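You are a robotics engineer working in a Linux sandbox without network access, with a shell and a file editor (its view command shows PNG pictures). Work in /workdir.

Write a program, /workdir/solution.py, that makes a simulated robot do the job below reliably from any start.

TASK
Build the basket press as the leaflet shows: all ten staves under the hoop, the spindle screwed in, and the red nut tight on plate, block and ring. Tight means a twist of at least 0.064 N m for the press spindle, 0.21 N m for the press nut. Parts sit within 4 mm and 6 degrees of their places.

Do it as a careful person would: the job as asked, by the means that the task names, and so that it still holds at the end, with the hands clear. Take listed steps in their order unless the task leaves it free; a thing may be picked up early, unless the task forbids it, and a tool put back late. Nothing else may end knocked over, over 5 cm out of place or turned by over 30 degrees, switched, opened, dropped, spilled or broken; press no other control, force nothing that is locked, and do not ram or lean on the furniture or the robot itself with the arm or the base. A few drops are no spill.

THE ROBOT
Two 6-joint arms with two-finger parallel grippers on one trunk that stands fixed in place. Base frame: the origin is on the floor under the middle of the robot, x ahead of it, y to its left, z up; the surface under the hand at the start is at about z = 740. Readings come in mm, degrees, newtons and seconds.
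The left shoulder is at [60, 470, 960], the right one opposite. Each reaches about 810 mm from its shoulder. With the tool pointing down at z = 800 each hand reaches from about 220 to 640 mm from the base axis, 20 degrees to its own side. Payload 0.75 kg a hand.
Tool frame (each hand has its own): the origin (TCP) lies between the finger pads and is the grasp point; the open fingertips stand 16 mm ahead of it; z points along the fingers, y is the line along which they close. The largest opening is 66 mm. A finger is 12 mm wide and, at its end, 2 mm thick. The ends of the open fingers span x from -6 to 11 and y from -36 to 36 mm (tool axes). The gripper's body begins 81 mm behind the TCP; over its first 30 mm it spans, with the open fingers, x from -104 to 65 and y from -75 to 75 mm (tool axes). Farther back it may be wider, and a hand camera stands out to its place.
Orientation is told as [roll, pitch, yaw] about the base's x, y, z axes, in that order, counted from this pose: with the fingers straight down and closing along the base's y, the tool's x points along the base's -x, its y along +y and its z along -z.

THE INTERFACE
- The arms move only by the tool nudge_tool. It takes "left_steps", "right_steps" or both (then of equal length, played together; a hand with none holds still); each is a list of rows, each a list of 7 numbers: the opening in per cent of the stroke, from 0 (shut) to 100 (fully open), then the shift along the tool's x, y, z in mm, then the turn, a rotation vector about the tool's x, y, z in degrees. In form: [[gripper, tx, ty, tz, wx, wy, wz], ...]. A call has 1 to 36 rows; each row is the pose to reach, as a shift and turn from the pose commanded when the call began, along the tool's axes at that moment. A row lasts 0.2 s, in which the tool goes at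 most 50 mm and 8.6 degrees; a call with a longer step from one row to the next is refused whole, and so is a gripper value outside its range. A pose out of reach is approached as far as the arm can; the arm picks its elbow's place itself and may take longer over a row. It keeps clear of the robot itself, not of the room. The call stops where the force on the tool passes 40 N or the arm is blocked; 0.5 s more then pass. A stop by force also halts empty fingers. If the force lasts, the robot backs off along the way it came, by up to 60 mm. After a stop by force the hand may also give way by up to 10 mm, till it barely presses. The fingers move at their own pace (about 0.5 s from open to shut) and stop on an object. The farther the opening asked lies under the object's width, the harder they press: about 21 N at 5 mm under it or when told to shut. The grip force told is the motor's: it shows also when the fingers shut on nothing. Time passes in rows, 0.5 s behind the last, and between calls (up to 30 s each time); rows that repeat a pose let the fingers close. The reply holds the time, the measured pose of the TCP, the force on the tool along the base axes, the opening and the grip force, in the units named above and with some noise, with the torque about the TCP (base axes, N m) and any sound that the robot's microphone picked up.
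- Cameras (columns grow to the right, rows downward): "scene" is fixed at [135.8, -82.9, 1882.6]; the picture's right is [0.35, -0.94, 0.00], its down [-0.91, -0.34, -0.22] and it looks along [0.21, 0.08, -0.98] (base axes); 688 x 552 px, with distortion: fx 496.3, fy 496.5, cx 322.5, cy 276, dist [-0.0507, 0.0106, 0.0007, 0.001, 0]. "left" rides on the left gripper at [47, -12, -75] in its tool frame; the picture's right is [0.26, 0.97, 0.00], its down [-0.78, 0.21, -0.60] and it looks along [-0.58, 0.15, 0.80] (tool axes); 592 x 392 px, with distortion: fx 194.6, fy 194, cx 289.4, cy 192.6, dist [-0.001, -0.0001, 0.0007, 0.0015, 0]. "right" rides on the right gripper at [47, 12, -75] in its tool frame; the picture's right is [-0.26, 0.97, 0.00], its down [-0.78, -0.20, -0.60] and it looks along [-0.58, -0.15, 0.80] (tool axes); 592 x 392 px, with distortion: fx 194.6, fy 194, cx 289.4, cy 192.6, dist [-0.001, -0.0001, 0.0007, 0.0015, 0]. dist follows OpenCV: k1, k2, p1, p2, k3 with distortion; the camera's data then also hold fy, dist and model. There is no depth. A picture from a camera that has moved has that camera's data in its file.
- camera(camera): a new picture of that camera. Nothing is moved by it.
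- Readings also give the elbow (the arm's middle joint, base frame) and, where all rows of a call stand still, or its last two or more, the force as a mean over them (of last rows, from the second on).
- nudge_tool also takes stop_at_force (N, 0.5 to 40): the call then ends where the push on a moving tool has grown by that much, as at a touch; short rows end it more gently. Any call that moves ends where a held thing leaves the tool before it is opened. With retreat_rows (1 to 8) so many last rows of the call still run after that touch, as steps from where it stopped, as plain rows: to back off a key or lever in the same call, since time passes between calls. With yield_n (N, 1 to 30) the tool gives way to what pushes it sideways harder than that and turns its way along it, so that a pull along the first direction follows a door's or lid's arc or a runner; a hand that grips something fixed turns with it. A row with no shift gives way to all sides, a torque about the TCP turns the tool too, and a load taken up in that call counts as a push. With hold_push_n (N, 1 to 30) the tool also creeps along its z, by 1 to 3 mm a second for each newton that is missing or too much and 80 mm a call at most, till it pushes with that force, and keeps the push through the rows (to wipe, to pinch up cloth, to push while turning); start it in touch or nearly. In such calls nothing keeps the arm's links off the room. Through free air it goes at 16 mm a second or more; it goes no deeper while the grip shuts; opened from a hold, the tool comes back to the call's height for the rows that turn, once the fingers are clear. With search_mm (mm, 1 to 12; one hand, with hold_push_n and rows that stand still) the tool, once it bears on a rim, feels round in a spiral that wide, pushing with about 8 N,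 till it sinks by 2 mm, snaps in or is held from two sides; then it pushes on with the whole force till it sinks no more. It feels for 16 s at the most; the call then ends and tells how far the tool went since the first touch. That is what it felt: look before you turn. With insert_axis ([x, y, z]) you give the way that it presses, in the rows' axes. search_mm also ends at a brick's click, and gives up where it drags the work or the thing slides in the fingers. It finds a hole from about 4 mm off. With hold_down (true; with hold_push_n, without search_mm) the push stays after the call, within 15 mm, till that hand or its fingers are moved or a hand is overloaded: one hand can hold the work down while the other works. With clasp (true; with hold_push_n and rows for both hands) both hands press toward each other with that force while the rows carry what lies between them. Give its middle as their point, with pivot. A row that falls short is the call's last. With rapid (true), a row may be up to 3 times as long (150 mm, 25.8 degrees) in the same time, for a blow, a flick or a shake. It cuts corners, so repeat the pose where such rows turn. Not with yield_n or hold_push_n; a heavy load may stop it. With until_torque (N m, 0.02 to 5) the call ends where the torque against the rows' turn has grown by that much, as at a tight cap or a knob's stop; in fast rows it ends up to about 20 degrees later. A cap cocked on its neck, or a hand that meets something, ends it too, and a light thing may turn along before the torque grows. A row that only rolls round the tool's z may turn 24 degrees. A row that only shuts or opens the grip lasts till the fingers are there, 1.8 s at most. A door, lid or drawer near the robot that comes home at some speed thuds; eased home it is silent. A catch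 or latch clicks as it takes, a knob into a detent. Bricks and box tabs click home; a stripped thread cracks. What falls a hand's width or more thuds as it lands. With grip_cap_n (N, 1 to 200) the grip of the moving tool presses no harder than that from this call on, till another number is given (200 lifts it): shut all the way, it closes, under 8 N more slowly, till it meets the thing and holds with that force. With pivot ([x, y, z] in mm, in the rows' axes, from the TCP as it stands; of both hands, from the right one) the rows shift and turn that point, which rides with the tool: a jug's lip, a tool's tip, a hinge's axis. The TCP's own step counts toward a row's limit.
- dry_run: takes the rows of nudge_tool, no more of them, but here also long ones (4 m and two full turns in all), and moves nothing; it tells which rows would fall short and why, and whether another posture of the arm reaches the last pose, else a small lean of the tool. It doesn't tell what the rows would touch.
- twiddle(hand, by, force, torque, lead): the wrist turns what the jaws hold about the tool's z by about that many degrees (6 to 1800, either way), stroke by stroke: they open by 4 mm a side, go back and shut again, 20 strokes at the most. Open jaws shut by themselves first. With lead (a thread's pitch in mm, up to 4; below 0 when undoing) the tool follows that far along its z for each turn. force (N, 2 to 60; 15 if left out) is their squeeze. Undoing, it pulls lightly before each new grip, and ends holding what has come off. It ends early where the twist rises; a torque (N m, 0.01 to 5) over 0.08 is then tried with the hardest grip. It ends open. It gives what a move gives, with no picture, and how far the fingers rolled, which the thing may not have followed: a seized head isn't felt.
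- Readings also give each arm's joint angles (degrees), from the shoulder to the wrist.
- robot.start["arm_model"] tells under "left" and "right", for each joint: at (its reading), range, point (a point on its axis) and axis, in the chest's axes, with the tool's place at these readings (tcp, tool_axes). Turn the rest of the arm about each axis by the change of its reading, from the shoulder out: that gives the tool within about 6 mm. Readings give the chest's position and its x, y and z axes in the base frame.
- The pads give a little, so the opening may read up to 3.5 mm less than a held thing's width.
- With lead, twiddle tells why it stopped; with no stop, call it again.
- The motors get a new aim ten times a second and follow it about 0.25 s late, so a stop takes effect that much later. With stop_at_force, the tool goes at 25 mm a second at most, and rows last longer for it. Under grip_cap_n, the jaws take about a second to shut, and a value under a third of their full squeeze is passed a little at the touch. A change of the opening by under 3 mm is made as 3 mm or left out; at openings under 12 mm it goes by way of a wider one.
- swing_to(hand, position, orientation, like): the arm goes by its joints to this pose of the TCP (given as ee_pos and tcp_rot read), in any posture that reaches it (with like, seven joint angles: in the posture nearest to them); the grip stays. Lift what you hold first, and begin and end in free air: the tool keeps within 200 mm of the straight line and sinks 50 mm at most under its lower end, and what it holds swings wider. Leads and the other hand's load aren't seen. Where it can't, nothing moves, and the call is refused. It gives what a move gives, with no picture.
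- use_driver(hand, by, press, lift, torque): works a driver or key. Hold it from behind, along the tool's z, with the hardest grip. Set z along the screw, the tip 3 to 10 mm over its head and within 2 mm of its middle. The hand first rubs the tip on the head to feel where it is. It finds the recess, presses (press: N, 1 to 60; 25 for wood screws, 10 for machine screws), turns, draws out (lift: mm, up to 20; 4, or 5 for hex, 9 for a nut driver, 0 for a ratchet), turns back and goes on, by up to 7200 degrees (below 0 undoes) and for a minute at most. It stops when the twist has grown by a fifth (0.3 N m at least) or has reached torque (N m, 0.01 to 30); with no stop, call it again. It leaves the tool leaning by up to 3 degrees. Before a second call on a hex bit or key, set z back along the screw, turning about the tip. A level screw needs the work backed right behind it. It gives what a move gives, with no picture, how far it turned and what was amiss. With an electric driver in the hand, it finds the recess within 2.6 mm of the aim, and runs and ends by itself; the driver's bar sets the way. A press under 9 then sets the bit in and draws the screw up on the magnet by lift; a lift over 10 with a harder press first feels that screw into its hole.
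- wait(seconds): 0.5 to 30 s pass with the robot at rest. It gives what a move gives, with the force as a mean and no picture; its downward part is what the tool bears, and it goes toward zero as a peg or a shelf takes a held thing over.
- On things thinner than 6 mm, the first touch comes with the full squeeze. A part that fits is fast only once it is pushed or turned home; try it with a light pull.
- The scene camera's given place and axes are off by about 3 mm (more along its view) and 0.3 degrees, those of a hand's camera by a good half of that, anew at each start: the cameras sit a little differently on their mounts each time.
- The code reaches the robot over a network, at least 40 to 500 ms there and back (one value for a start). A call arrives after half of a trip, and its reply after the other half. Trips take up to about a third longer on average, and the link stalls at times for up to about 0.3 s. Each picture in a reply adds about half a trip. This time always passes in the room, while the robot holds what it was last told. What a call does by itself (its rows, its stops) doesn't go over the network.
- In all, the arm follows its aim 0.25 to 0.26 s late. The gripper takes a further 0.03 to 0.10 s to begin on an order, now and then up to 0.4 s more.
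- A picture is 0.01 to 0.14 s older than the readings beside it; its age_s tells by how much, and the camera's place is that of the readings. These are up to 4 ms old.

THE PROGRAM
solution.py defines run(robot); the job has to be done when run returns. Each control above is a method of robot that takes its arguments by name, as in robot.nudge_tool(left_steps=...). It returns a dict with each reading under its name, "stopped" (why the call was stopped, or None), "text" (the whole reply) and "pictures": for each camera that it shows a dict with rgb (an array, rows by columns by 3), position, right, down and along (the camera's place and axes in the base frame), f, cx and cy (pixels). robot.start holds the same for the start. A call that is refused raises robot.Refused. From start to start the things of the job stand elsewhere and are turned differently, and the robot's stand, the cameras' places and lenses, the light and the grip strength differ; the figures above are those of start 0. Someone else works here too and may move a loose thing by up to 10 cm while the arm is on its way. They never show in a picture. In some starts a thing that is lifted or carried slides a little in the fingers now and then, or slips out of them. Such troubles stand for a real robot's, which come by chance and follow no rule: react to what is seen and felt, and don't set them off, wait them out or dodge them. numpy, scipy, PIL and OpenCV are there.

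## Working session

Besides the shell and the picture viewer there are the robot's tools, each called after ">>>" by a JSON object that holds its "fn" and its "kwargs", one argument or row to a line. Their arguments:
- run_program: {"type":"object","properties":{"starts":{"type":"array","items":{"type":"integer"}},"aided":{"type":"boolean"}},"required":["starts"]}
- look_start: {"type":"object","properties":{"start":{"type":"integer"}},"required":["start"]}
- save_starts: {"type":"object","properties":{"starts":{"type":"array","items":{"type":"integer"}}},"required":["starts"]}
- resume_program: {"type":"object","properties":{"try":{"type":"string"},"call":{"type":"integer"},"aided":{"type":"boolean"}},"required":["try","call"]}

Start 0 reads:
time: 0.0
left_ee_pos: [410.4, 293.1, 1068.1]
left_tcp_rot: [0.5, 0.7, -0.1]
left_contact_force: [-0.7, -0.9, -0.2]
left_wrist_torque: [-0.01, -0.01, 0.0]
left_gripper_width: 66.0
left_finger_force: 0.1
left_joint angles: [26.9, 7.1, 0.0, 79.6, -0.1, 94.2, 26.7]
left_elbow: [145.0, 426.9, 1250.0]
right_ee_pos: [350.8, -33.3, 998.7]
right_tcp_rot: [-0.8, 0.6, 0.3]
right_contact_force: [-0.2, -0.3, -0.9]
right_wrist_torque: [-0.02, 0.02, 0.01]
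right_gripper_width: 66.0
right_finger_force: 0.0
right_joint angles: [56.3, 37.6, 0.0, 45.2, 0.1, 98.1, 56.0]
right_elbow: [187.9, -278.1, 1160.9]
chest position: [0.1, 0.1, 960.1]
chest axes: [[1.0, 0.0004, 0.0], [-0.0004, 1.0, 0.0], [0.0, 0.0, 1.0]]
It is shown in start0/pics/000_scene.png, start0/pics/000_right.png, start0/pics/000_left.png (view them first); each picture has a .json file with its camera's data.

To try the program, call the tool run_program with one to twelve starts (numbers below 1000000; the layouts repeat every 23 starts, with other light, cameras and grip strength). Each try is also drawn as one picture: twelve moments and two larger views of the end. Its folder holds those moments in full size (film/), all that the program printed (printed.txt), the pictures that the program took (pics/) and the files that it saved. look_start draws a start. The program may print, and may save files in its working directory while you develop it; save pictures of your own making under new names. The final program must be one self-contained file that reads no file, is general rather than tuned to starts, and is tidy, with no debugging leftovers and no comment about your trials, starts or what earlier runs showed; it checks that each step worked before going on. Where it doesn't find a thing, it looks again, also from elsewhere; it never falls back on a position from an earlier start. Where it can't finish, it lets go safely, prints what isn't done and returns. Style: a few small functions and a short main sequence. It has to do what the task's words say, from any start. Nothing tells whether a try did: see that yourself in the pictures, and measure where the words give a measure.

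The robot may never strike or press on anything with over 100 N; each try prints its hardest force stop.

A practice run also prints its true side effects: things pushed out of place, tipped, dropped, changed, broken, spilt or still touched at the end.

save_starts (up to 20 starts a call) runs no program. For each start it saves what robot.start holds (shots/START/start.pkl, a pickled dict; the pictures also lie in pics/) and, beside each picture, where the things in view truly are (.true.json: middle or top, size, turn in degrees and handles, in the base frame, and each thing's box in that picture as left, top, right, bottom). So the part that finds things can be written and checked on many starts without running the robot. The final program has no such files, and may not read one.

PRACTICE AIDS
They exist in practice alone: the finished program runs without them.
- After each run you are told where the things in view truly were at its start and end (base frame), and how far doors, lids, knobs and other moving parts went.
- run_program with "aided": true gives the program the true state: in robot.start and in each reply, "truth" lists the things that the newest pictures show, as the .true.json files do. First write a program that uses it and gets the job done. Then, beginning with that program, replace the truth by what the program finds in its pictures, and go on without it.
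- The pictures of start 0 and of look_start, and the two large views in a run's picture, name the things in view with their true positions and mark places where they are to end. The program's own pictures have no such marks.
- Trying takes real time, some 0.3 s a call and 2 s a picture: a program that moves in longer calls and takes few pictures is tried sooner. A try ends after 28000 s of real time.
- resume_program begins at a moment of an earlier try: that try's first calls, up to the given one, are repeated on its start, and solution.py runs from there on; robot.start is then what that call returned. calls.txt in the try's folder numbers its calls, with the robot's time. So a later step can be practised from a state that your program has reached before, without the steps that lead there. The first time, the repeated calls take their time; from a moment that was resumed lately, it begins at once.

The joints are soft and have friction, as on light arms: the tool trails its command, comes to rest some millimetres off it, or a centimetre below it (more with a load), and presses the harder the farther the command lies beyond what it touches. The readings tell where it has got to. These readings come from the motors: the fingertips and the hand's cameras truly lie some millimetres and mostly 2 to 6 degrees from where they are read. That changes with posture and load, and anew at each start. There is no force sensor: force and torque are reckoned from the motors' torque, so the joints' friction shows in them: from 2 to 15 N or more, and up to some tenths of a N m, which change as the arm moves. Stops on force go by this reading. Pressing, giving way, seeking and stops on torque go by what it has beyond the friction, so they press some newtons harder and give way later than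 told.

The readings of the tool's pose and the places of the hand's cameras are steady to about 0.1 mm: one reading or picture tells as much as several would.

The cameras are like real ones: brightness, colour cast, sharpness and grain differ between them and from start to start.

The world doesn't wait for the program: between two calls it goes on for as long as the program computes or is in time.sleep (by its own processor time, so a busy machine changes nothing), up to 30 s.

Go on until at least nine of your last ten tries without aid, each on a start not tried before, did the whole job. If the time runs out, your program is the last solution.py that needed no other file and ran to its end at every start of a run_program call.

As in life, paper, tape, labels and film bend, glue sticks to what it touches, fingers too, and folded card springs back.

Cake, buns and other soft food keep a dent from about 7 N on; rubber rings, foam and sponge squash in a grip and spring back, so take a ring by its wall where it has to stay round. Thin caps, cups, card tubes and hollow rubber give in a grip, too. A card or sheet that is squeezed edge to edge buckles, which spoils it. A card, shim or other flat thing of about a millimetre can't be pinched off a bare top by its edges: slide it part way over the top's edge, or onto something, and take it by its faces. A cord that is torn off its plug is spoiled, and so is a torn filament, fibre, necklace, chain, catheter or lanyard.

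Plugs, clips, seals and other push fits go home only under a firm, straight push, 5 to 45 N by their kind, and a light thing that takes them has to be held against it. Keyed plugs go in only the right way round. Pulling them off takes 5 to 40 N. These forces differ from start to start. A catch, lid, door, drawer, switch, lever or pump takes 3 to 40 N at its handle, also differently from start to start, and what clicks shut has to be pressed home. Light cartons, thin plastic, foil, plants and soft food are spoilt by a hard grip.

```bash
cd /workdir; ls -laR . | head -50; cat start0/pics/*.json; nproc; free -g; python3 -c "import numpy, scipy, cv2, PIL; print(numpy.__version__, scipy.__version__, cv2.__version__, PIL.__version__)"; python3 --version; pip list 2>/dev/null
```

```text
.:
total 16
drwxr-xr-x  4 agent agent 4096 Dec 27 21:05 .
drwxr-xr-x 22 root  root  4096 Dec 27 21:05 ..
drwxr-xr-x  2 agent agent 4096 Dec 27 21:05 pics
drwxr-xr-x  3 agent agent 4096 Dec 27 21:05 start0

./pics:
total 8
drwxr-xr-x 2 agent agent 4096 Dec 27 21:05 .
drwxr-xr-x 4 agent agent 4096 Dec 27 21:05 ..

./start0:
total 12
drwxr-xr-x 3 agent agent 4096 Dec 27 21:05 .
drwxr-xr-x 4 agent agent 4096 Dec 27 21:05 ..
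drwxr-xr-x 2 agent agent 4096 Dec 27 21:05 pics

./start0/pics:
total 1184
drwxr-xr-x 2 agent agent   4096 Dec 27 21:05 .
drwxr-xr-x 3 agent agent   4096 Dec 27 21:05 ..
-rw-r--r-- 1 agent agent    272 Jan  1  1970 000_left.json
-rw-r--r-- 1 agent agent 290048 Jan  1  1970 000_left.png
-rw-r--r-- 1 agent agent    276 Jan  1  1970 000_right.json
-rw-r--r-- 1 agent agent 352251 Jan  1  1970 000_right.png
-rw-r--r-- 1 agent agent    272 Jan  1  1970 000_scene.json
-rw-r--r-- 1 agent agent 545495 Jan  1  1970 000_scene.png
{"position": [364.3, 281.0, 1143.6], "right": [-0.2555, 0.9667, 0.01], "down": [0.7824, 0.2007, 0.5895], "along": [0.5678, 0.1585, -0.8078], "f": 194.6, "cx": 289.4, "cy": 192.6, "fy": 194.0, "dist": [-0.001, -0.0001, 0.0007, 0.0015, 0], "model": "radial", "age_s": 0.041}{"position": [304.9, -20.6, 1074.0], "right": [0.2494, 0.9682, -0.0159], "down": [0.7827, -0.1919, 0.5922], "along": [0.5703, -0.1602, -0.8056], "f": 194.6, "cx": 289.4, "cy": 192.6, "fy": 194.0, "dist": [-0.001, -0.0001, 0.0007, 0.0015, 0], "model": "radial", "age_s": 0.048}{"position": [135.8, -82.9, 1882.6], "right": [0.3523, -0.9359, 0.0], "down": [-0.9128, -0.3435, -0.221], "along": [0.2069, 0.0779, -0.9753], "f": 496.3, "cx": 322.5, "cy": 276.0, "fy": 496.5, "dist": [-0.0507, 0.0106, 0.0007, 0.001, 0], "model": "radial", "age_s": 0.036}2
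               total        used        free      shared  buff/cache   available
Mem:               3           0           3           0           0           3
Swap:              0           0           0
2.3.5 1.16.1 4.12.0 12.3.0
Python 3.13.15
```

View /workdir/start0/pics/000_scene.png

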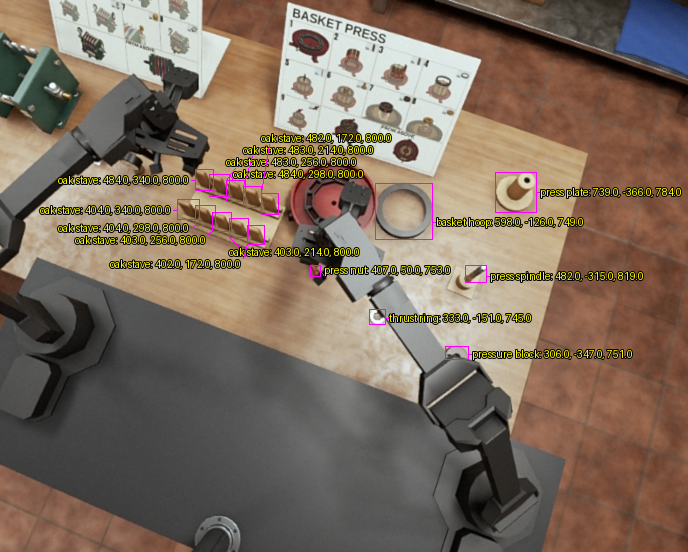

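View /workdir/start0/pics/000_right.png

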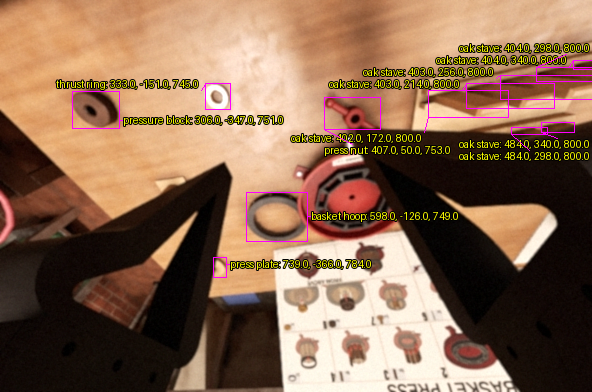

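View /workdir/start0/pics/000_left.png

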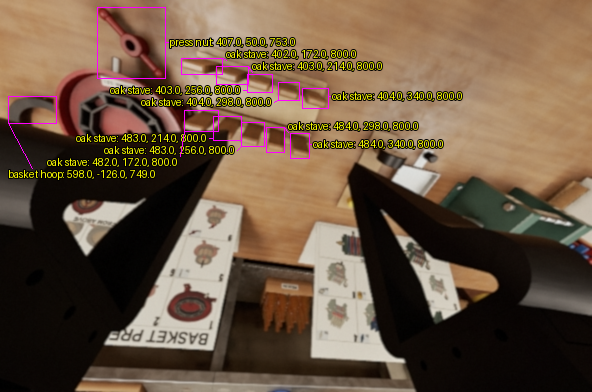

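>>> {"fn": "save_starts", "kwargs": {
  "starts": [0,1,2,3,4,5,6,7,8,9,10,11,12,13,14,15,16,17,18,19]
}}

```text
shots/0: start.pkl, pics/000_scene.true.json, pics/000_right.true.json, pics/000_left.true.json
shots/1: start.pkl, pics/000_scene.true.json, pics/000_right.true.json, pics/000_left.true.json
shots/2: start.pkl, pics/000_scene.true.json, pics/000_right.true.json, pics/000_left.true.json
shots/3: start.pkl, pics/000_scene.true.json, pics/000_right.true.json, pics/000_left.true.json
shots/4: start.pkl, pics/000_scene.true.json, pics/000_right.true.json, pics/000_left.true.json
shots/5: start.pkl, pics/000_scene.true.json, pics/000_right.true.json, pics/000_left.true.json
shots/6: start.pkl, pics/000_scene.true.json, pics/000_right.true.json, pics/000_left.true.json
shots/7: start.pkl, pics/000_scene.true.json, pics/000_right.true.json, pics/000_left.true.json
shots/8: start.pkl, pics/000_scene.true.json, pics/000_right.true.json, pics/000_left.true.json
shots/9: start.pkl, pics/000_scene.true.json, pics/000_right.true.json, pics/000_left.true.json
shots/10: start.pkl, pics/000_scene.true.json, pics/000_right.true.json, pics/000_left.true.json
shots/11: start.pkl, pics/000_scene.true.json, pics/000_right.true.json, pics/000_left.true.json
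shots/12: start.pkl, pics/000_scene.true.json, pics/000_right.true.json, pics/000_left.true.json
shots/13: start.pkl, pics/000_scene.true.json, pics/000_right.true.json, pics/000_left.true.json
shots/14: start.pkl, pics/000_scene.true.json, pics/000_right.true.json, pics/000_left.true.json
shots/15: start.pkl, pics/000_scene.true.json, pics/000_right.true.json, pics/000_left.true.json
shots/16: start.pkl, pics/000_scene.true.json, pics/000_right.true.json, pics/000_left.true.json
shots/17: start.pkl, pics/000_scene.true.json, pics/000_right.true.json, pics/000_left.true.json
shots/18: start.pkl, pics/000_scene.true.json, pics/000_right.true.json, pics/000_left.true.json
shots/19: start.pkl, pics/000_scene.true.json, pics/000_right.true.json, pics/000_left.true.json
```

>>> {"fn": "look_start", "kwargs": {
  "start": 1
}}

```text
time: 0.0
left_ee_pos: [353.5, 337.0, 1059.4]
left_tcp_rot: [0.4, 0.8, -0.1]
left_contact_force: [-0.2, 0.4, 0.2]
left_wrist_torque: [0.03, -0.02, 0.01]
left_gripper_width: 66.0
left_finger_force: 0.1
left_joint angles: [24.4, -6.4, 0.0, 97.5, -0.1, 89.8, 24.3]
left_elbow: [82.9, 459.0, 1264.9]
right_ee_pos: [286.1, -36.8, 1051.6]
right_tcp_rot: [-0.9, 0.5, 0.2]
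right_contact_force: [0.2, -0.4, 0.4]
right_wrist_torque: [-0.02, 0.01, 0.01]
right_gripper_width: 66.0
right_finger_force: 0.1
right_joint angles: [62.4, 29.1, 0.0, 49.8, 0.0, 102.2, 62.2]
right_elbow: [152.1, -295.0, 1192.9]
chest position: [0.2, -0.1, 960.1]
chest axes: [[1.0, 0.0, 0.0], [0.0, 1.0, 0.0], [0.0, 0.0, 1.0]]
pictures: runs/002_start1/pics/000_scene.png, runs/002_start1/pics/000_right.png, runs/002_start1/pics/000_left.png
```

```bash
cd /workdir; cat shots/0/pics/000_scene.true.json; echo; python3 -c "
import pickle
d=pickle.load(open('shots/0/start.pkl','rb'))
for k,v in d.items():
    if k=='pictures':
        for c,p in v.items(): print(c,{a:(b if a!='rgb' else b.shape) for a,b in p.items()})
    else: print(k,repr(v))
"; ls shots/0/pics runs/*
```

```text
{"time_s": 0.0, "things": [{"name": "oak stave", "centre": [404.0, 340.0, 800.0], "size": [28.0, 10.0, 100.0], "yaw": -91.0, "tilt": 0, "foot_top_z": [750.0, 850.0], "box": [177, 199, 199, 219]}, {"name": "oak stave", "centre": [404.0, 298.0, 800.0], "size": [28.0, 10.0, 100.0], "yaw": -91.0, "tilt": 0, "foot_top_z": [750.0, 850.0], "box": [195, 205, 215, 225]}, {"name": "oak stave", "centre": [403.0, 256.0, 800.0], "size": [28.0, 10.0, 100.0], "yaw": -91.0, "tilt": 0, "foot_top_z": [750.0, 850.0], "box": [212, 212, 231, 231]}, {"name": "oak stave", "centre": [403.0, 214.0, 800.0], "size": [28.0, 10.0, 100.0], "yaw": -91.0, "tilt": 0, "foot_top_z": [750.0, 850.0], "box": [229, 218, 248, 237]}, {"name": "oak stave", "centre": [402.0, 172.0, 800.0], "size": [28.0, 10.0, 100.0], "yaw": -91.0, "tilt": 0, "foot_top_z": [750.0, 850.0], "box": [247, 225, 264, 244]}, {"name": "oak stave", "centre": [484.0, 340.0, 800.0], "size": [28.0, 10.0, 100.0], "yaw": -91.0, "tilt": 0, "foot_top_z": [750.0, 850.0], "box":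 [195, 169, 213, 190]}, {"name": "oak stave", "centre": [484.0, 298.0, 800.0], "size": [28.0, 10.0, 100.0], "yaw": -91.0, "tilt": 0, "foot_top_z": [750.0, 850.0], "box": [209, 174, 229, 196]}, {"name": "oak stave", "centre": [483.0, 256.0, 800.0], "size": [28.0, 10.0, 100.0], "yaw": -91.0, "tilt": 0, "foot_top_z": [750.0, 850.0], "box": [226, 180, 245, 201]}, {"name": "oak stave", "centre": [483.0, 214.0, 800.0], "size": [28.0, 10.0, 100.0], "yaw": -91.0, "tilt": 0, "foot_top_z": [750.0, 850.0], "box": [243, 186, 261, 207]}, {"name": "oak stave", "centre": [482.0, 172.0, 800.0], "size": [28.0, 10.0, 100.0], "yaw": -91.0, "tilt": 0, "foot_top_z": [750.0, 850.0], "box": [261, 193, 278, 214]}, {"name": "basket hoop", "centre": [598.0, -126.0, 749.0], "size": [138.0, 138.0, 19.0], "yaw": -75.0, "tilt": 0, "foot_top_z": [740.0, 759.0], "box": [375, 183, 432, 239]}, {"name": "press plate", "centre": [739.0, -366.0, 784.0], "size": [92.0, 92.0, 88.0], "yaw": -80.0, "tilt": 0, "foot_top_z": [740.0, 828.0], "box": [495, 172, 536, 212]}, {"name": "pressure block", "centre": [306.0, -347.0, 751.0], "size": [52.0, 52.0, 22.0], "yaw": -99.0, "tilt": 0, "foot_top_z": [740.0, 762.0], "box": [445, 346, 468, 359]}, {"name": "thrust ring", "centre": [333.0, -151.0, 745.0], "size": [36.0, 36.0, 10.0], "yaw": -152.0, "tilt": 0, "foot_top_z": [740.0, 750.0], "box": [369, 309, 385, 324]}, {"name": "press spindle", "centre": [482.0, -315.0, 819.0], "size": [14.0, 14.0, 146.0], "yaw": -93.0, "tilt": 0, "foot_top_z": [746.0, 892.0], "box": [465, 265, 486, 282]}, {"name": "press nut", "centre": [407.0, 50.0, 753.0], "size": [30.0, 106.0, 26.0], "yaw": 139.0, "tilt": 0, "foot_top_z": [740.0, 766.0], "box": [310, 265, 320, 276]}]}
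stopped None
text 'time: 0.0\nleft_ee_pos: [410.4, 293.1, 1068.1]\nleft_tcp_rot: [0.5, 0.7, -0.1]\nleft_contact_force: [-0.7, -0.9, -0.2]\nleft_wrist_torque: [-0.01, -0.01, 0.0]\nleft_gripper_width: 66.0\nleft_finger_force: 0.1\nleft_joint angles: [26.9, 7.1, 0.0, 79.6, -0.1, 94.2, 26.7]\nleft_elbow: [145.0, 426.9, 1250.0]\nright_ee_pos: [350.8, -33.3, 998.7]\nright_tcp_rot: [-0.8, 0.6, 0.3]\nright_contact_force: [-0.2, -0.3, -0.9]\nright_wrist_torque: [-0.02, 0.02, 0.01]\nright_gripper_width: 66.0\nright_finger_force: 0.0\nright_joint angles: [56.3, 37.6, 0.0, 45.2, 0.1, 98.1, 56.0]\nright_elbow: [187.9, -278.1, 1160.9]\nchest position: [0.1, 0.1, 960.1]\nchest axes: [[1.0, 0.0004, 0.0], [-0.0004, 1.0, 0.0], [0.0, 0.0, 1.0]]'
time 0.0
left_ee_pos [410.4, 293.1, 1068.1]
left_tcp_rot [0.5, 0.7, -0.1]
left_contact_force [-0.7, -0.9, -0.2]
left_wrist_torque [-0.01, -0.01, 0.0]
left_gripper_width 66.0
left_finger_force 0.1
left_joint angles [26.9, 7.1, 0.0, 79.6, -0.1, 94.2, 26.7]
left_elbow [145.0, 426.9, 1250.0]
right_ee_pos [350.8, -33.3, 998.7]
right_tcp_rot [-0.8, 0.6, 0.3]
right_contact_force [-0.2, -0.3, -0.9]
right_wrist_torque [-0.02, 0.02, 0.01]
right_gripper_width 66.0
right_finger_force 0.0
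right_joint angles [56.3, 37.6, 0.0, 45.2, 0.1, 98.1, 56.0]
right_elbow [187.9, -278.1, 1160.9]
chest position [0.1, 0.1, 960.1]
chest axes [[1.0, 0.0004, 0.0], [-0.0004, 1.0, 0.0], [0.0, 0.0, 1.0]]
scene {'position': array([ 135.8,  -82.9, 1882.6]), 'right': array([ 0.3523, -0.9359,  0.    ]), 'down': array([-0.9128, -0.3435, -0.221 ]), 'along': array([ 0.2069,  0.0779, -0.9753]), 'f': 496.3, 'cx': 322.5, 'cy': 276.0, 'fy': 496.5, 'dist': array([-0.0507,  0.0106,  0.0007,  0.001 ,  0.    ]), 'model': 'radial', 'age_s': 0.036, 'rgb': (552, 688, 3)}
right {'position': array([ 304.9,  -20.6, 1074. ]), 'right': array([ 0.2494,  0.9682, -0.0159]), 'down': array([ 0.7827, -0.1919,  0.5922]), 'along': array([ 0.5703, -0.1602, -0.8056]), 'f': 194.6, 'cx': 289.4, 'cy': 192.6, 'fy': 194.0, 'dist': array([-0.001 , -0.0001,  0.0007,  0.0015,  0.    ]), 'model': 'radial', 'age_s': 0.048, 'rgb': (392, 592, 3)}
left {'position': array([ 364.3,  281. , 1143.6]), 'right': array([-0.2555,  0.9667,  0.01  ]), 'down': array([0.7824, 0.2007, 0.5895]), 'along': array([ 0.5678,  0.1585, -0.8078]), 'f': 194.6, 'cx': 289.4, 'cy': 192.6, 'fy': 194.0, 'dist': array([-0.001 , -0.0001,  0.0007,  0.0015,  0.    ]), 'model': 'radial', 'age_s': 0.041, 'rgb': (392, 592, 3)}
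arm_model {'left': {'at': [26.86, 7.07, 0.0, 79.61, -0.1, 94.16, 26.72], 'range': [[-175.0, 175.0], [-104.0, 70.0], [0.0, 0.0], [2.0, 178.0], [-175.0, 175.0], [-105.0, 126.0], [-175.0, 175.0]], 'point': [[60.0, 470.0, -48.0], [60.0, 470.0, 0.0], [60.0, 470.0, 0.0], [145.6, 426.6, 290.4], [323.8, 336.4, 302.0], [412.8, 291.3, 307.8], [411.6, 292.2, 203.0]], 'axis': [[0.0, 0.0, -1.0], [0.4518, 0.8921, 0.0], [0.0, 0.0, 0.0], [0.4518, 0.8921, 0.0], [-0.8906, 0.451, -0.0579], [0.4517, 0.8922, 0.0017], [0.0123, -0.0081, 0.9999]], 'slides': [False, False, False, False, False, False, False], 'tcp': [410.5, 292.9, 108.0], 'tool_axes': [[-0.9999, 0.0014, 0.0115], [0.0015, 1.0, 0.0081], [-0.0115, 0.0081, -0.9999]]}, 'right': {'at': [56.33, 37.62, 0.0, 45.23, 0.06, 98.14, 55.96], 'range': [[-175.0, 175.0], [-104.0, 70.0], [0.0, 0.0], [2.0, 178.0], [-175.0, 175.0], [-105.0, 126.0], [-175.0, 175.0]], 'point': [[60.0, -470.0, -48.1], [60.0, -470.0, 0.0], [60.0, -470.0, 0.0], [187.7, -278.3, 201.3], [297.7, -113.2, 226.2], [352.7, -30.6, 238.6], [351.6, -32.1, 133.9]], 'axis': [[0.0, 0.0, 1.0], [-0.8322, 0.5544, 0.0], [0.0, 0.0, 0.0], [-0.8322, 0.5544, 0.0], [0.5501, 0.8257, 0.1245], [-0.8323, 0.5543, 0.001], [-0.0104, -0.0138, -0.9999]], 'slides': [False, False, False, False, False, False, False], 'tcp': [350.7, -33.4, 38.9], 'tool_axes': [[-0.9999, -0.0057, 0.0097], [-0.0058, 0.9999, -0.0137], [-0.0096, -0.0138, -0.9999]]}}
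runs/002_start1:
pics

shots/0/pics:
000_left.json
000_left.png
000_left.true.json
000_right.json
000_right.png
000_right.true.json
000_scene.json
000_scene.png
000_scene.true.json
```

View /workdir/runs/002_start1/pics/000_scene.png

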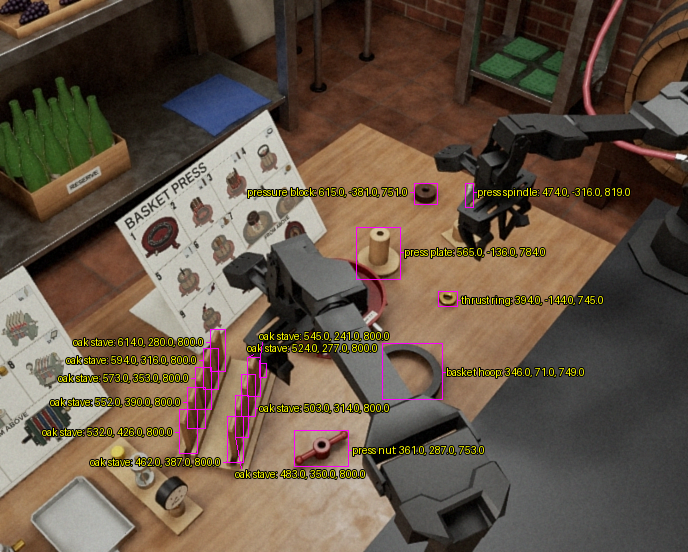

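>>> {"fn": "save_starts", "kwargs": {
  "starts": [20,21,22,23,24,25,26,27,28,29,30,31,32,33,34,35,36,37,38,39]
}}

```text
shots/20: start.pkl, pics/000_scene.true.json, pics/000_right.true.json, pics/000_left.true.json
shots/21: start.pkl, pics/000_scene.true.json, pics/000_right.true.json, pics/000_left.true.json
shots/22: start.pkl, pics/000_scene.true.json, pics/000_right.true.json, pics/000_left.true.json
shots/23: start.pkl, pics/000_scene.true.json, pics/000_right.true.json, pics/000_left.true.json
shots/24: start.pkl, pics/000_scene.true.json, pics/000_right.true.json, pics/000_left.true.json
shots/25: start.pkl, pics/000_scene.true.json, pics/000_right.true.json, pics/000_left.true.json
shots/26: start.pkl, pics/000_scene.true.json, pics/000_right.true.json, pics/000_left.true.json
shots/27: start.pkl, pics/000_scene.true.json, pics/000_right.true.json, pics/000_left.true.json
shots/28: start.pkl, pics/000_scene.true.json, pics/000_right.true.json, pics/000_left.true.json
shots/29: start.pkl, pics/000_scene.true.json, pics/000_right.true.json, pics/000_left.true.json
shots/30: start.pkl, pics/000_scene.true.json, pics/000_right.true.json, pics/000_left.true.json
shots/31: start.pkl, pics/000_scene.true.json, pics/000_right.true.json, pics/000_left.true.json
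shots/32: start.pkl, pics/000_scene.true.json, pics/000_right.true.json, pics/000_left.true.json
shots/33: start.pkl, pics/000_scene.true.json, pics/000_right.true.json, pics/000_left.true.json
shots/34: start.pkl, pics/000_scene.true.json, pics/000_right.true.json, pics/000_left.true.json
shots/35: start.pkl, pics/000_scene.true.json, pics/000_right.true.json, pics/000_left.true.json
shots/36: start.pkl, pics/000_scene.true.json, pics/000_right.true.json, pics/000_left.true.json
shots/37: start.pkl, pics/000_scene.true.json, pics/000_right.true.json, pics/000_left.true.json
shots/38: start.pkl, pics/000_scene.true.json, pics/000_right.true.json, pics/000_left.true.json
shots/39: start.pkl, pics/000_scene.true.json, pics/000_right.true.json, pics/000_left.true.json
```

```bash
cd /workdir; mkdir -p dev view; cat > dev/mont.py <<'E'
import pickle,numpy as np,cv2,json
from PIL import Image
for g in range(4):
    ims=[]
    for s in range(g*6,g*6+6):
        d=pickle.load(open(f'shots/{s}/start.pkl','rb'))
        im=d['pictures']['scene']['rgb'].copy()
        cv2.putText(im,str(s),(10,30),0,1,(255,255,0),2)
        ims.append(im)
    Image.fromarray(np.vstack([np.hstack(ims[:3]),np.hstack(ims[3:])])).save(f'view/m{g}.png')
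for s in range(40):
    d=pickle.load(open(f'shots/{s}/start.pkl','rb'))
    p=d['pictures']['scene']
    print(s,p['position'],p['along'],p['f'],p['rgb'].shape,d['pictures']['left']['f'],d['pictures']['left']['rgb'].shape,d['left_ee_pos'],d['right_ee_pos'],d['arm_model']['left']['point'][1],d['chest position'])
E
python3 dev/mont.py
```

```text
0 [ 135.8  -82.9 1882.6] [ 0.2069  0.0779 -0.9753] 496.3 (552, 688, 3) 194.6 (392, 592, 3) [410.4, 293.1, 1068.1] [350.8, -33.3, 998.7] [60.0, 470.0, 0.0] [0.1, 0.1, 960.1]
1 [ -61.9  769.3 1847.1] [ 0.4451 -0.5226 -0.7272] 728.8 (552, 688, 3) 194.6 (392, 592, 3) [353.5, 337.0, 1059.4] [286.1, -36.8, 1051.6] [60.0, 470.0, 0.0] [0.2, -0.1, 960.1]
2 [ 248.9 -663.4 1464. ] [ 0.2809  0.6915 -0.6655] 544.9 (552, 688, 3) 194.6 (392, 592, 3) [427.3, 329.4, 1034.7] [350.8, -31.1, 972.1] [60.0, 470.0, 0.0] [0.1, 0.1, 960.0]
3 [ 158.  -895.3 1727.9] [ 0.2772  0.6812 -0.6776] 728.8 (552, 688, 3) 194.6 (392, 592, 3) [454.1, 351.6, 998.8] [344.1, -75.8, 1029.6] [60.0, 470.0, 0.0] [0.1, 0.2, 959.9]
4 [ 173.  -634.7 1478.9] [ 0.267   0.7107 -0.6508] 573.4 (552, 688, 3) 194.6 (392, 592, 3) [369.4, 421.1, 1066.8] [286.9, 24.6, 971.2] [60.0, 470.0, 0.0] [0.1, 0.1, 960.2]
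5 [ 117.9 -595.5 1474.5] [ 0.3701  0.6253 -0.687 ] 544.6 (552, 688, 3) 194.6 (392, 592, 3) [297.8, 191.4, 1102.8] [282.6, -57.4, 1059.5] [60.0, 470.0, 0.0] [-0.1, 0.1, 959.9]
6 [  88.7 -574.  1534.1] [ 0.4095  0.5997 -0.6875] 563.8 (552, 688, 3) 194.6 (392, 592, 3) [231.3, 783.9, 1004.0] [287.6, -26.8, 1056.7] [60.0, 470.0, 0.0] [-0.0, 0.0, 960.1]
7 [ -33.2 -477.9 1936.4] [ 0.3737  0.4066 -0.8337] 728.8 (552, 688, 3) 194.6 (392, 592, 3) [381.8, 387.3, 1021.0] [351.9, -2.3, 971.3] [60.0, 470.0, 0.0] [-0.0, -0.0, 960.0]
8 [ 128.7 -745.7 1385.3] [ 0.4909  0.6295 -0.6024] 609.2 (552, 688, 3) 194.6 (392, 592, 3) [363.2, 206.7, 1036.2] [272.2, -96.0, 1082.3] [60.0, 470.0, 0.0] [0.1, 0.1, 960.0]
9 [  23.6 -456.4 1663.9] [ 0.499   0.4275 -0.7538] 567.6 (552, 688, 3) 194.6 (392, 592, 3) [414.8, 347.9, 1043.9] [342.6, -80.7, 973.1] [60.0, 470.0, 0.0] [0.1, -0.2, 960.0]
10 [ 305.3  852.9 1392.4] [ 0.1981 -0.7814 -0.5918] 681.5 (552, 688, 3) 194.6 (392, 592, 3) [345.3, 339.7, 1104.8] [286.4, 28.6, 971.6] [60.0, 470.0, 0.0] [0.2, 0.1, 959.9]
11 [ 170.  -612.6 1527.6] [ 0.4247  0.5586 -0.7124] 599.0 (552, 688, 3) 194.6 (392, 592, 3) [295.4, 195.1, 1097.9] [282.7, -54.4, 1046.2] [60.0, 470.0, 0.0] [-0.1, -0.0, 960.0]
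12 [-459.2 -832.5 2052.3] [ 0.5422  0.4852 -0.686 ] 728.8 (552, 688, 3) 194.6 (392, 592, 3) [422.7, 302.0, 1028.0] [346.1, -64.4, 972.6] [60.0, 470.0, 0.0] [0.0, 0.0, 960.0]
13 [-234.1 -735.3 2237.3] [ 0.4328  0.4307 -0.7919] 728.8 (552, 688, 3) 194.6 (392, 592, 3) [332.5, 253.0, 1081.1] [349.3, -39.3, 1007.9] [60.0, 470.0, 0.0] [0.2, -0.2, 959.8]
14 [ 149.1 -552.2 1456.2] [ 0.4464  0.5811 -0.6805] 544.6 (552, 688, 3) 194.6 (392, 592, 3) [419.2, 361.0, 1040.3] [288.3, -20.7, 1037.5] [60.0, 470.0, 0.0] [-0.0, -0.1, 959.9]
15 [ 161.1  -54.3 1764.7] [ 0.3519 -0.0295 -0.9356] 607.8 (552, 688, 3) 194.6 (392, 592, 3) [437.9, 273.1, 1003.0] [335.9, -103.9, 1017.8] [60.0, 470.0, 0.0] [0.0, 0.0, 960.1]
16 [ 287.   760.2 1390. ] [ 0.1607 -0.8141 -0.5581] 728.8 (552, 688, 3) 194.6 (392, 592, 3) [305.1, 179.4, 1093.8] [339.6, -93.4, 1012.1] [60.0, 470.0, 0.0] [-0.0, 0.0, 959.9]
17 [ -22.7 -745.2 2273.6] [ 0.3042  0.4753 -0.8256] 728.8 (552, 688, 3) 194.6 (392, 592, 3) [399.6, 320.2, 1069.6] [352.1, 12.7, 972.1] [60.0, 470.0, 0.0] [-0.1, -0.2, 960.0]
18 [ -55.5  750.5 1816. ] [ 0.4414 -0.5611 -0.7002] 728.8 (552, 688, 3) 194.6 (392, 592, 3) [375.0, 265.1, 1019.6] [285.8, -40.9, 1065.6] [60.0, 470.0, 0.0] [-0.1, 0.1, 959.9]
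19 [ -82.5 -755.2 2276.2] [ 0.2918  0.4528 -0.8425] 728.8 (552, 688, 3) 194.6 (392, 592, 3) [394.5, 338.0, 1060.0] [345.2, -67.5, 1007.2] [60.0, 470.0, 0.0] [0.1, -0.0, 960.2]
20 [ 282.2 -519.6 1576.7] [ 0.1943  0.6109 -0.7675] 502.8 (552, 688, 3) 194.6 (392, 592, 3) [336.1, 377.9, 1098.9] [287.6, -25.3, 1038.8] [60.0, 470.0, 0.0] [-0.1, 0.1, 959.8]
21 [ 139.3 -901.8 1371.4] [ 0.3754  0.7443 -0.5524] 641.4 (552, 688, 3) 194.6 (392, 592, 3) [343.0, 79.3, 972.5] [356.7, -217.7, 1030.8] [60.0, 470.0, 0.0] [0.1, 0.1, 960.0]
22 [  66.3 -988.9 1722.4] [ 0.2643  0.7262 -0.6346] 728.8 (552, 688, 3) 194.6 (392, 592, 3) [338.6, 245.2, 1099.4] [286.7, -33.8, 1051.3] [60.0, 470.0, 0.0] [0.1, 0.0, 960.0]
23 [-243.3  908.2 2240.8] [ 0.3425 -0.5404 -0.7686] 728.8 (552, 688, 3) 194.6 (392, 592, 3) [342.0, 241.0, 1097.9] [279.9, -70.2, 1059.8] [60.0, 470.0, 0.0] [0.1, -0.0, 960.0]
24 [ 187.9  556.  1658. ] [ 0.3332 -0.5032 -0.7973] 544.6 (552, 688, 3) 194.6 (392, 592, 3) [365.7, 309.8, 1038.7] [349.7, -39.8, 972.1] [60.0, 470.0, 0.0] [-0.1, 0.1, 960.0]
25 [ -73.3  924.  2168.7] [ 0.3498 -0.5457 -0.7615] 728.8 (552, 688, 3) 194.6 (392, 592, 3) [351.2, 225.3, 1044.8] [341.7, -84.3, 972.9] [60.0, 470.0, 0.0] [0.0, -0.1, 960.0]
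26 [ 214.4 -733.1 1362.9] [ 0.3571  0.7406 -0.5692] 575.7 (552, 688, 3) 194.6 (392, 592, 3) [345.0, 235.6, 1086.4] [349.9, -44.0, 1024.2] [60.0, 470.0, 0.0] [-0.0, 0.3, 960.0]
27 [ -92.9  778.9 1847.6] [ 0.3816 -0.5507 -0.7424] 728.8 (552, 688, 3) 194.6 (392, 592, 3) [390.2, 446.2, 1071.7] [287.3, 11.2, 971.5] [60.0, 470.0, 0.0] [0.1, -0.0, 960.2]
28 [ 306.3 -587.9 1566.2] [ 0.1993  0.6004 -0.7745] 505.4 (552, 688, 3) 194.6 (392, 592, 3) [370.6, 250.3, 1077.3] [285.0, -45.0, 1049.1] [60.0, 470.0, 0.0] [-0.0, 0.2, 960.0]
29 [ -15.5 -629.  1882.3] [ 0.3856  0.5128 -0.7671] 728.8 (552, 688, 3) 194.6 (392, 592, 3) [349.5, 367.1, 1093.8] [350.6, -35.2, 972.2] [60.0, 470.0, 0.0] [0.1, 0.0, 959.9]
30 [ -27.3  106.3 2070.5] [ 0.3851 -0.0084 -0.9228] 728.8 (552, 688, 3) 194.6 (392, 592, 3) [409.6, 394.2, 1097.3] [286.2, -34.6, 1053.0] [60.0, 470.0, 0.0] [0.1, -0.1, 960.1]
31 [ 306.8  406.4 1655.6] [ 0.2188 -0.4782 -0.8506] 521.7 (552, 688, 3) 194.6 (392, 592, 3) [301.1, 185.7, 1100.7] [327.8, -129.5, 1018.2] [60.0, 470.0, 0.0] [0.1, -0.0, 959.9]
32 [ -53.5 -631.7 1967.4] [ 0.4267  0.4584 -0.7796] 728.8 (552, 688, 3) 194.6 (392, 592, 3) [387.4, 353.3, 1096.2] [348.0, -56.5, 972.5] [60.0, 470.0, 0.0] [0.0, 0.1, 960.0]
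33 [-6.0000e-01 -5.3650e+02  1.9315e+03] [ 0.3785  0.4985 -0.7799] 728.8 (552, 688, 3) 194.6 (392, 592, 3) [332.8, 345.0, 1084.5] [350.9, -15.8, 971.8] [60.0, 470.0, 0.0] [0.0, 0.1, 959.9]
34 [ 191.7  643.4 1337.8] [ 0.3139 -0.7559 -0.5745] 728.8 (552, 688, 3) 194.6 (392, 592, 3) [308.6, 173.1, 1084.3] [339.2, -95.6, 1034.7] [60.0, 470.0, 0.0] [-0.1, 0.0, 960.0]
35 [ 365.   801.5 1372.4] [ 0.0925 -0.8331 -0.5453] 691.2 (552, 688, 3) 194.6 (392, 592, 3) [363.0, 278.0, 1020.4] [342.3, -83.0, 973.2] [60.0, 470.0, 0.0] [0.0, -0.0, 959.9]
36 [  89.9 -516.7 1567.1] [ 0.4502  0.5113 -0.732 ] 569.1 (552, 688, 3) 194.6 (392, 592, 3) [408.3, 371.7, 1103.8] [283.2, -48.6, 1039.7] [60.0, 470.0, 0.0] [-0.1, 0.0, 959.7]
37 [-104.8 -785.8 2185.2] [ 0.3614  0.4907 -0.7928] 728.8 (552, 688, 3) 194.6 (392, 592, 3) [410.3, 411.0, 1004.6] [352.5, -13.5, 972.4] [60.0, 470.0, 0.0] [-0.2, -0.1, 960.1]
38 [  131.7 -1052.   1711.3] [ 0.2699  0.7    -0.6611] 706.9 (552, 688, 3) 194.6 (392, 592, 3) [374.2, 184.9, 994.2] [269.3, -102.2, 1066.7] [60.0, 470.0, 0.0] [-0.2, 0.1, 960.1]
39 [ 211.9 -766.2 1479.3] [ 0.287   0.7304 -0.6198] 644.2 (552, 688, 3) 194.6 (392, 592, 3) [391.8, 311.8, 1007.4] [348.2, -47.4, 972.0] [60.0, 470.0, 0.0] [-0.1, 0.0, 960.0]
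```

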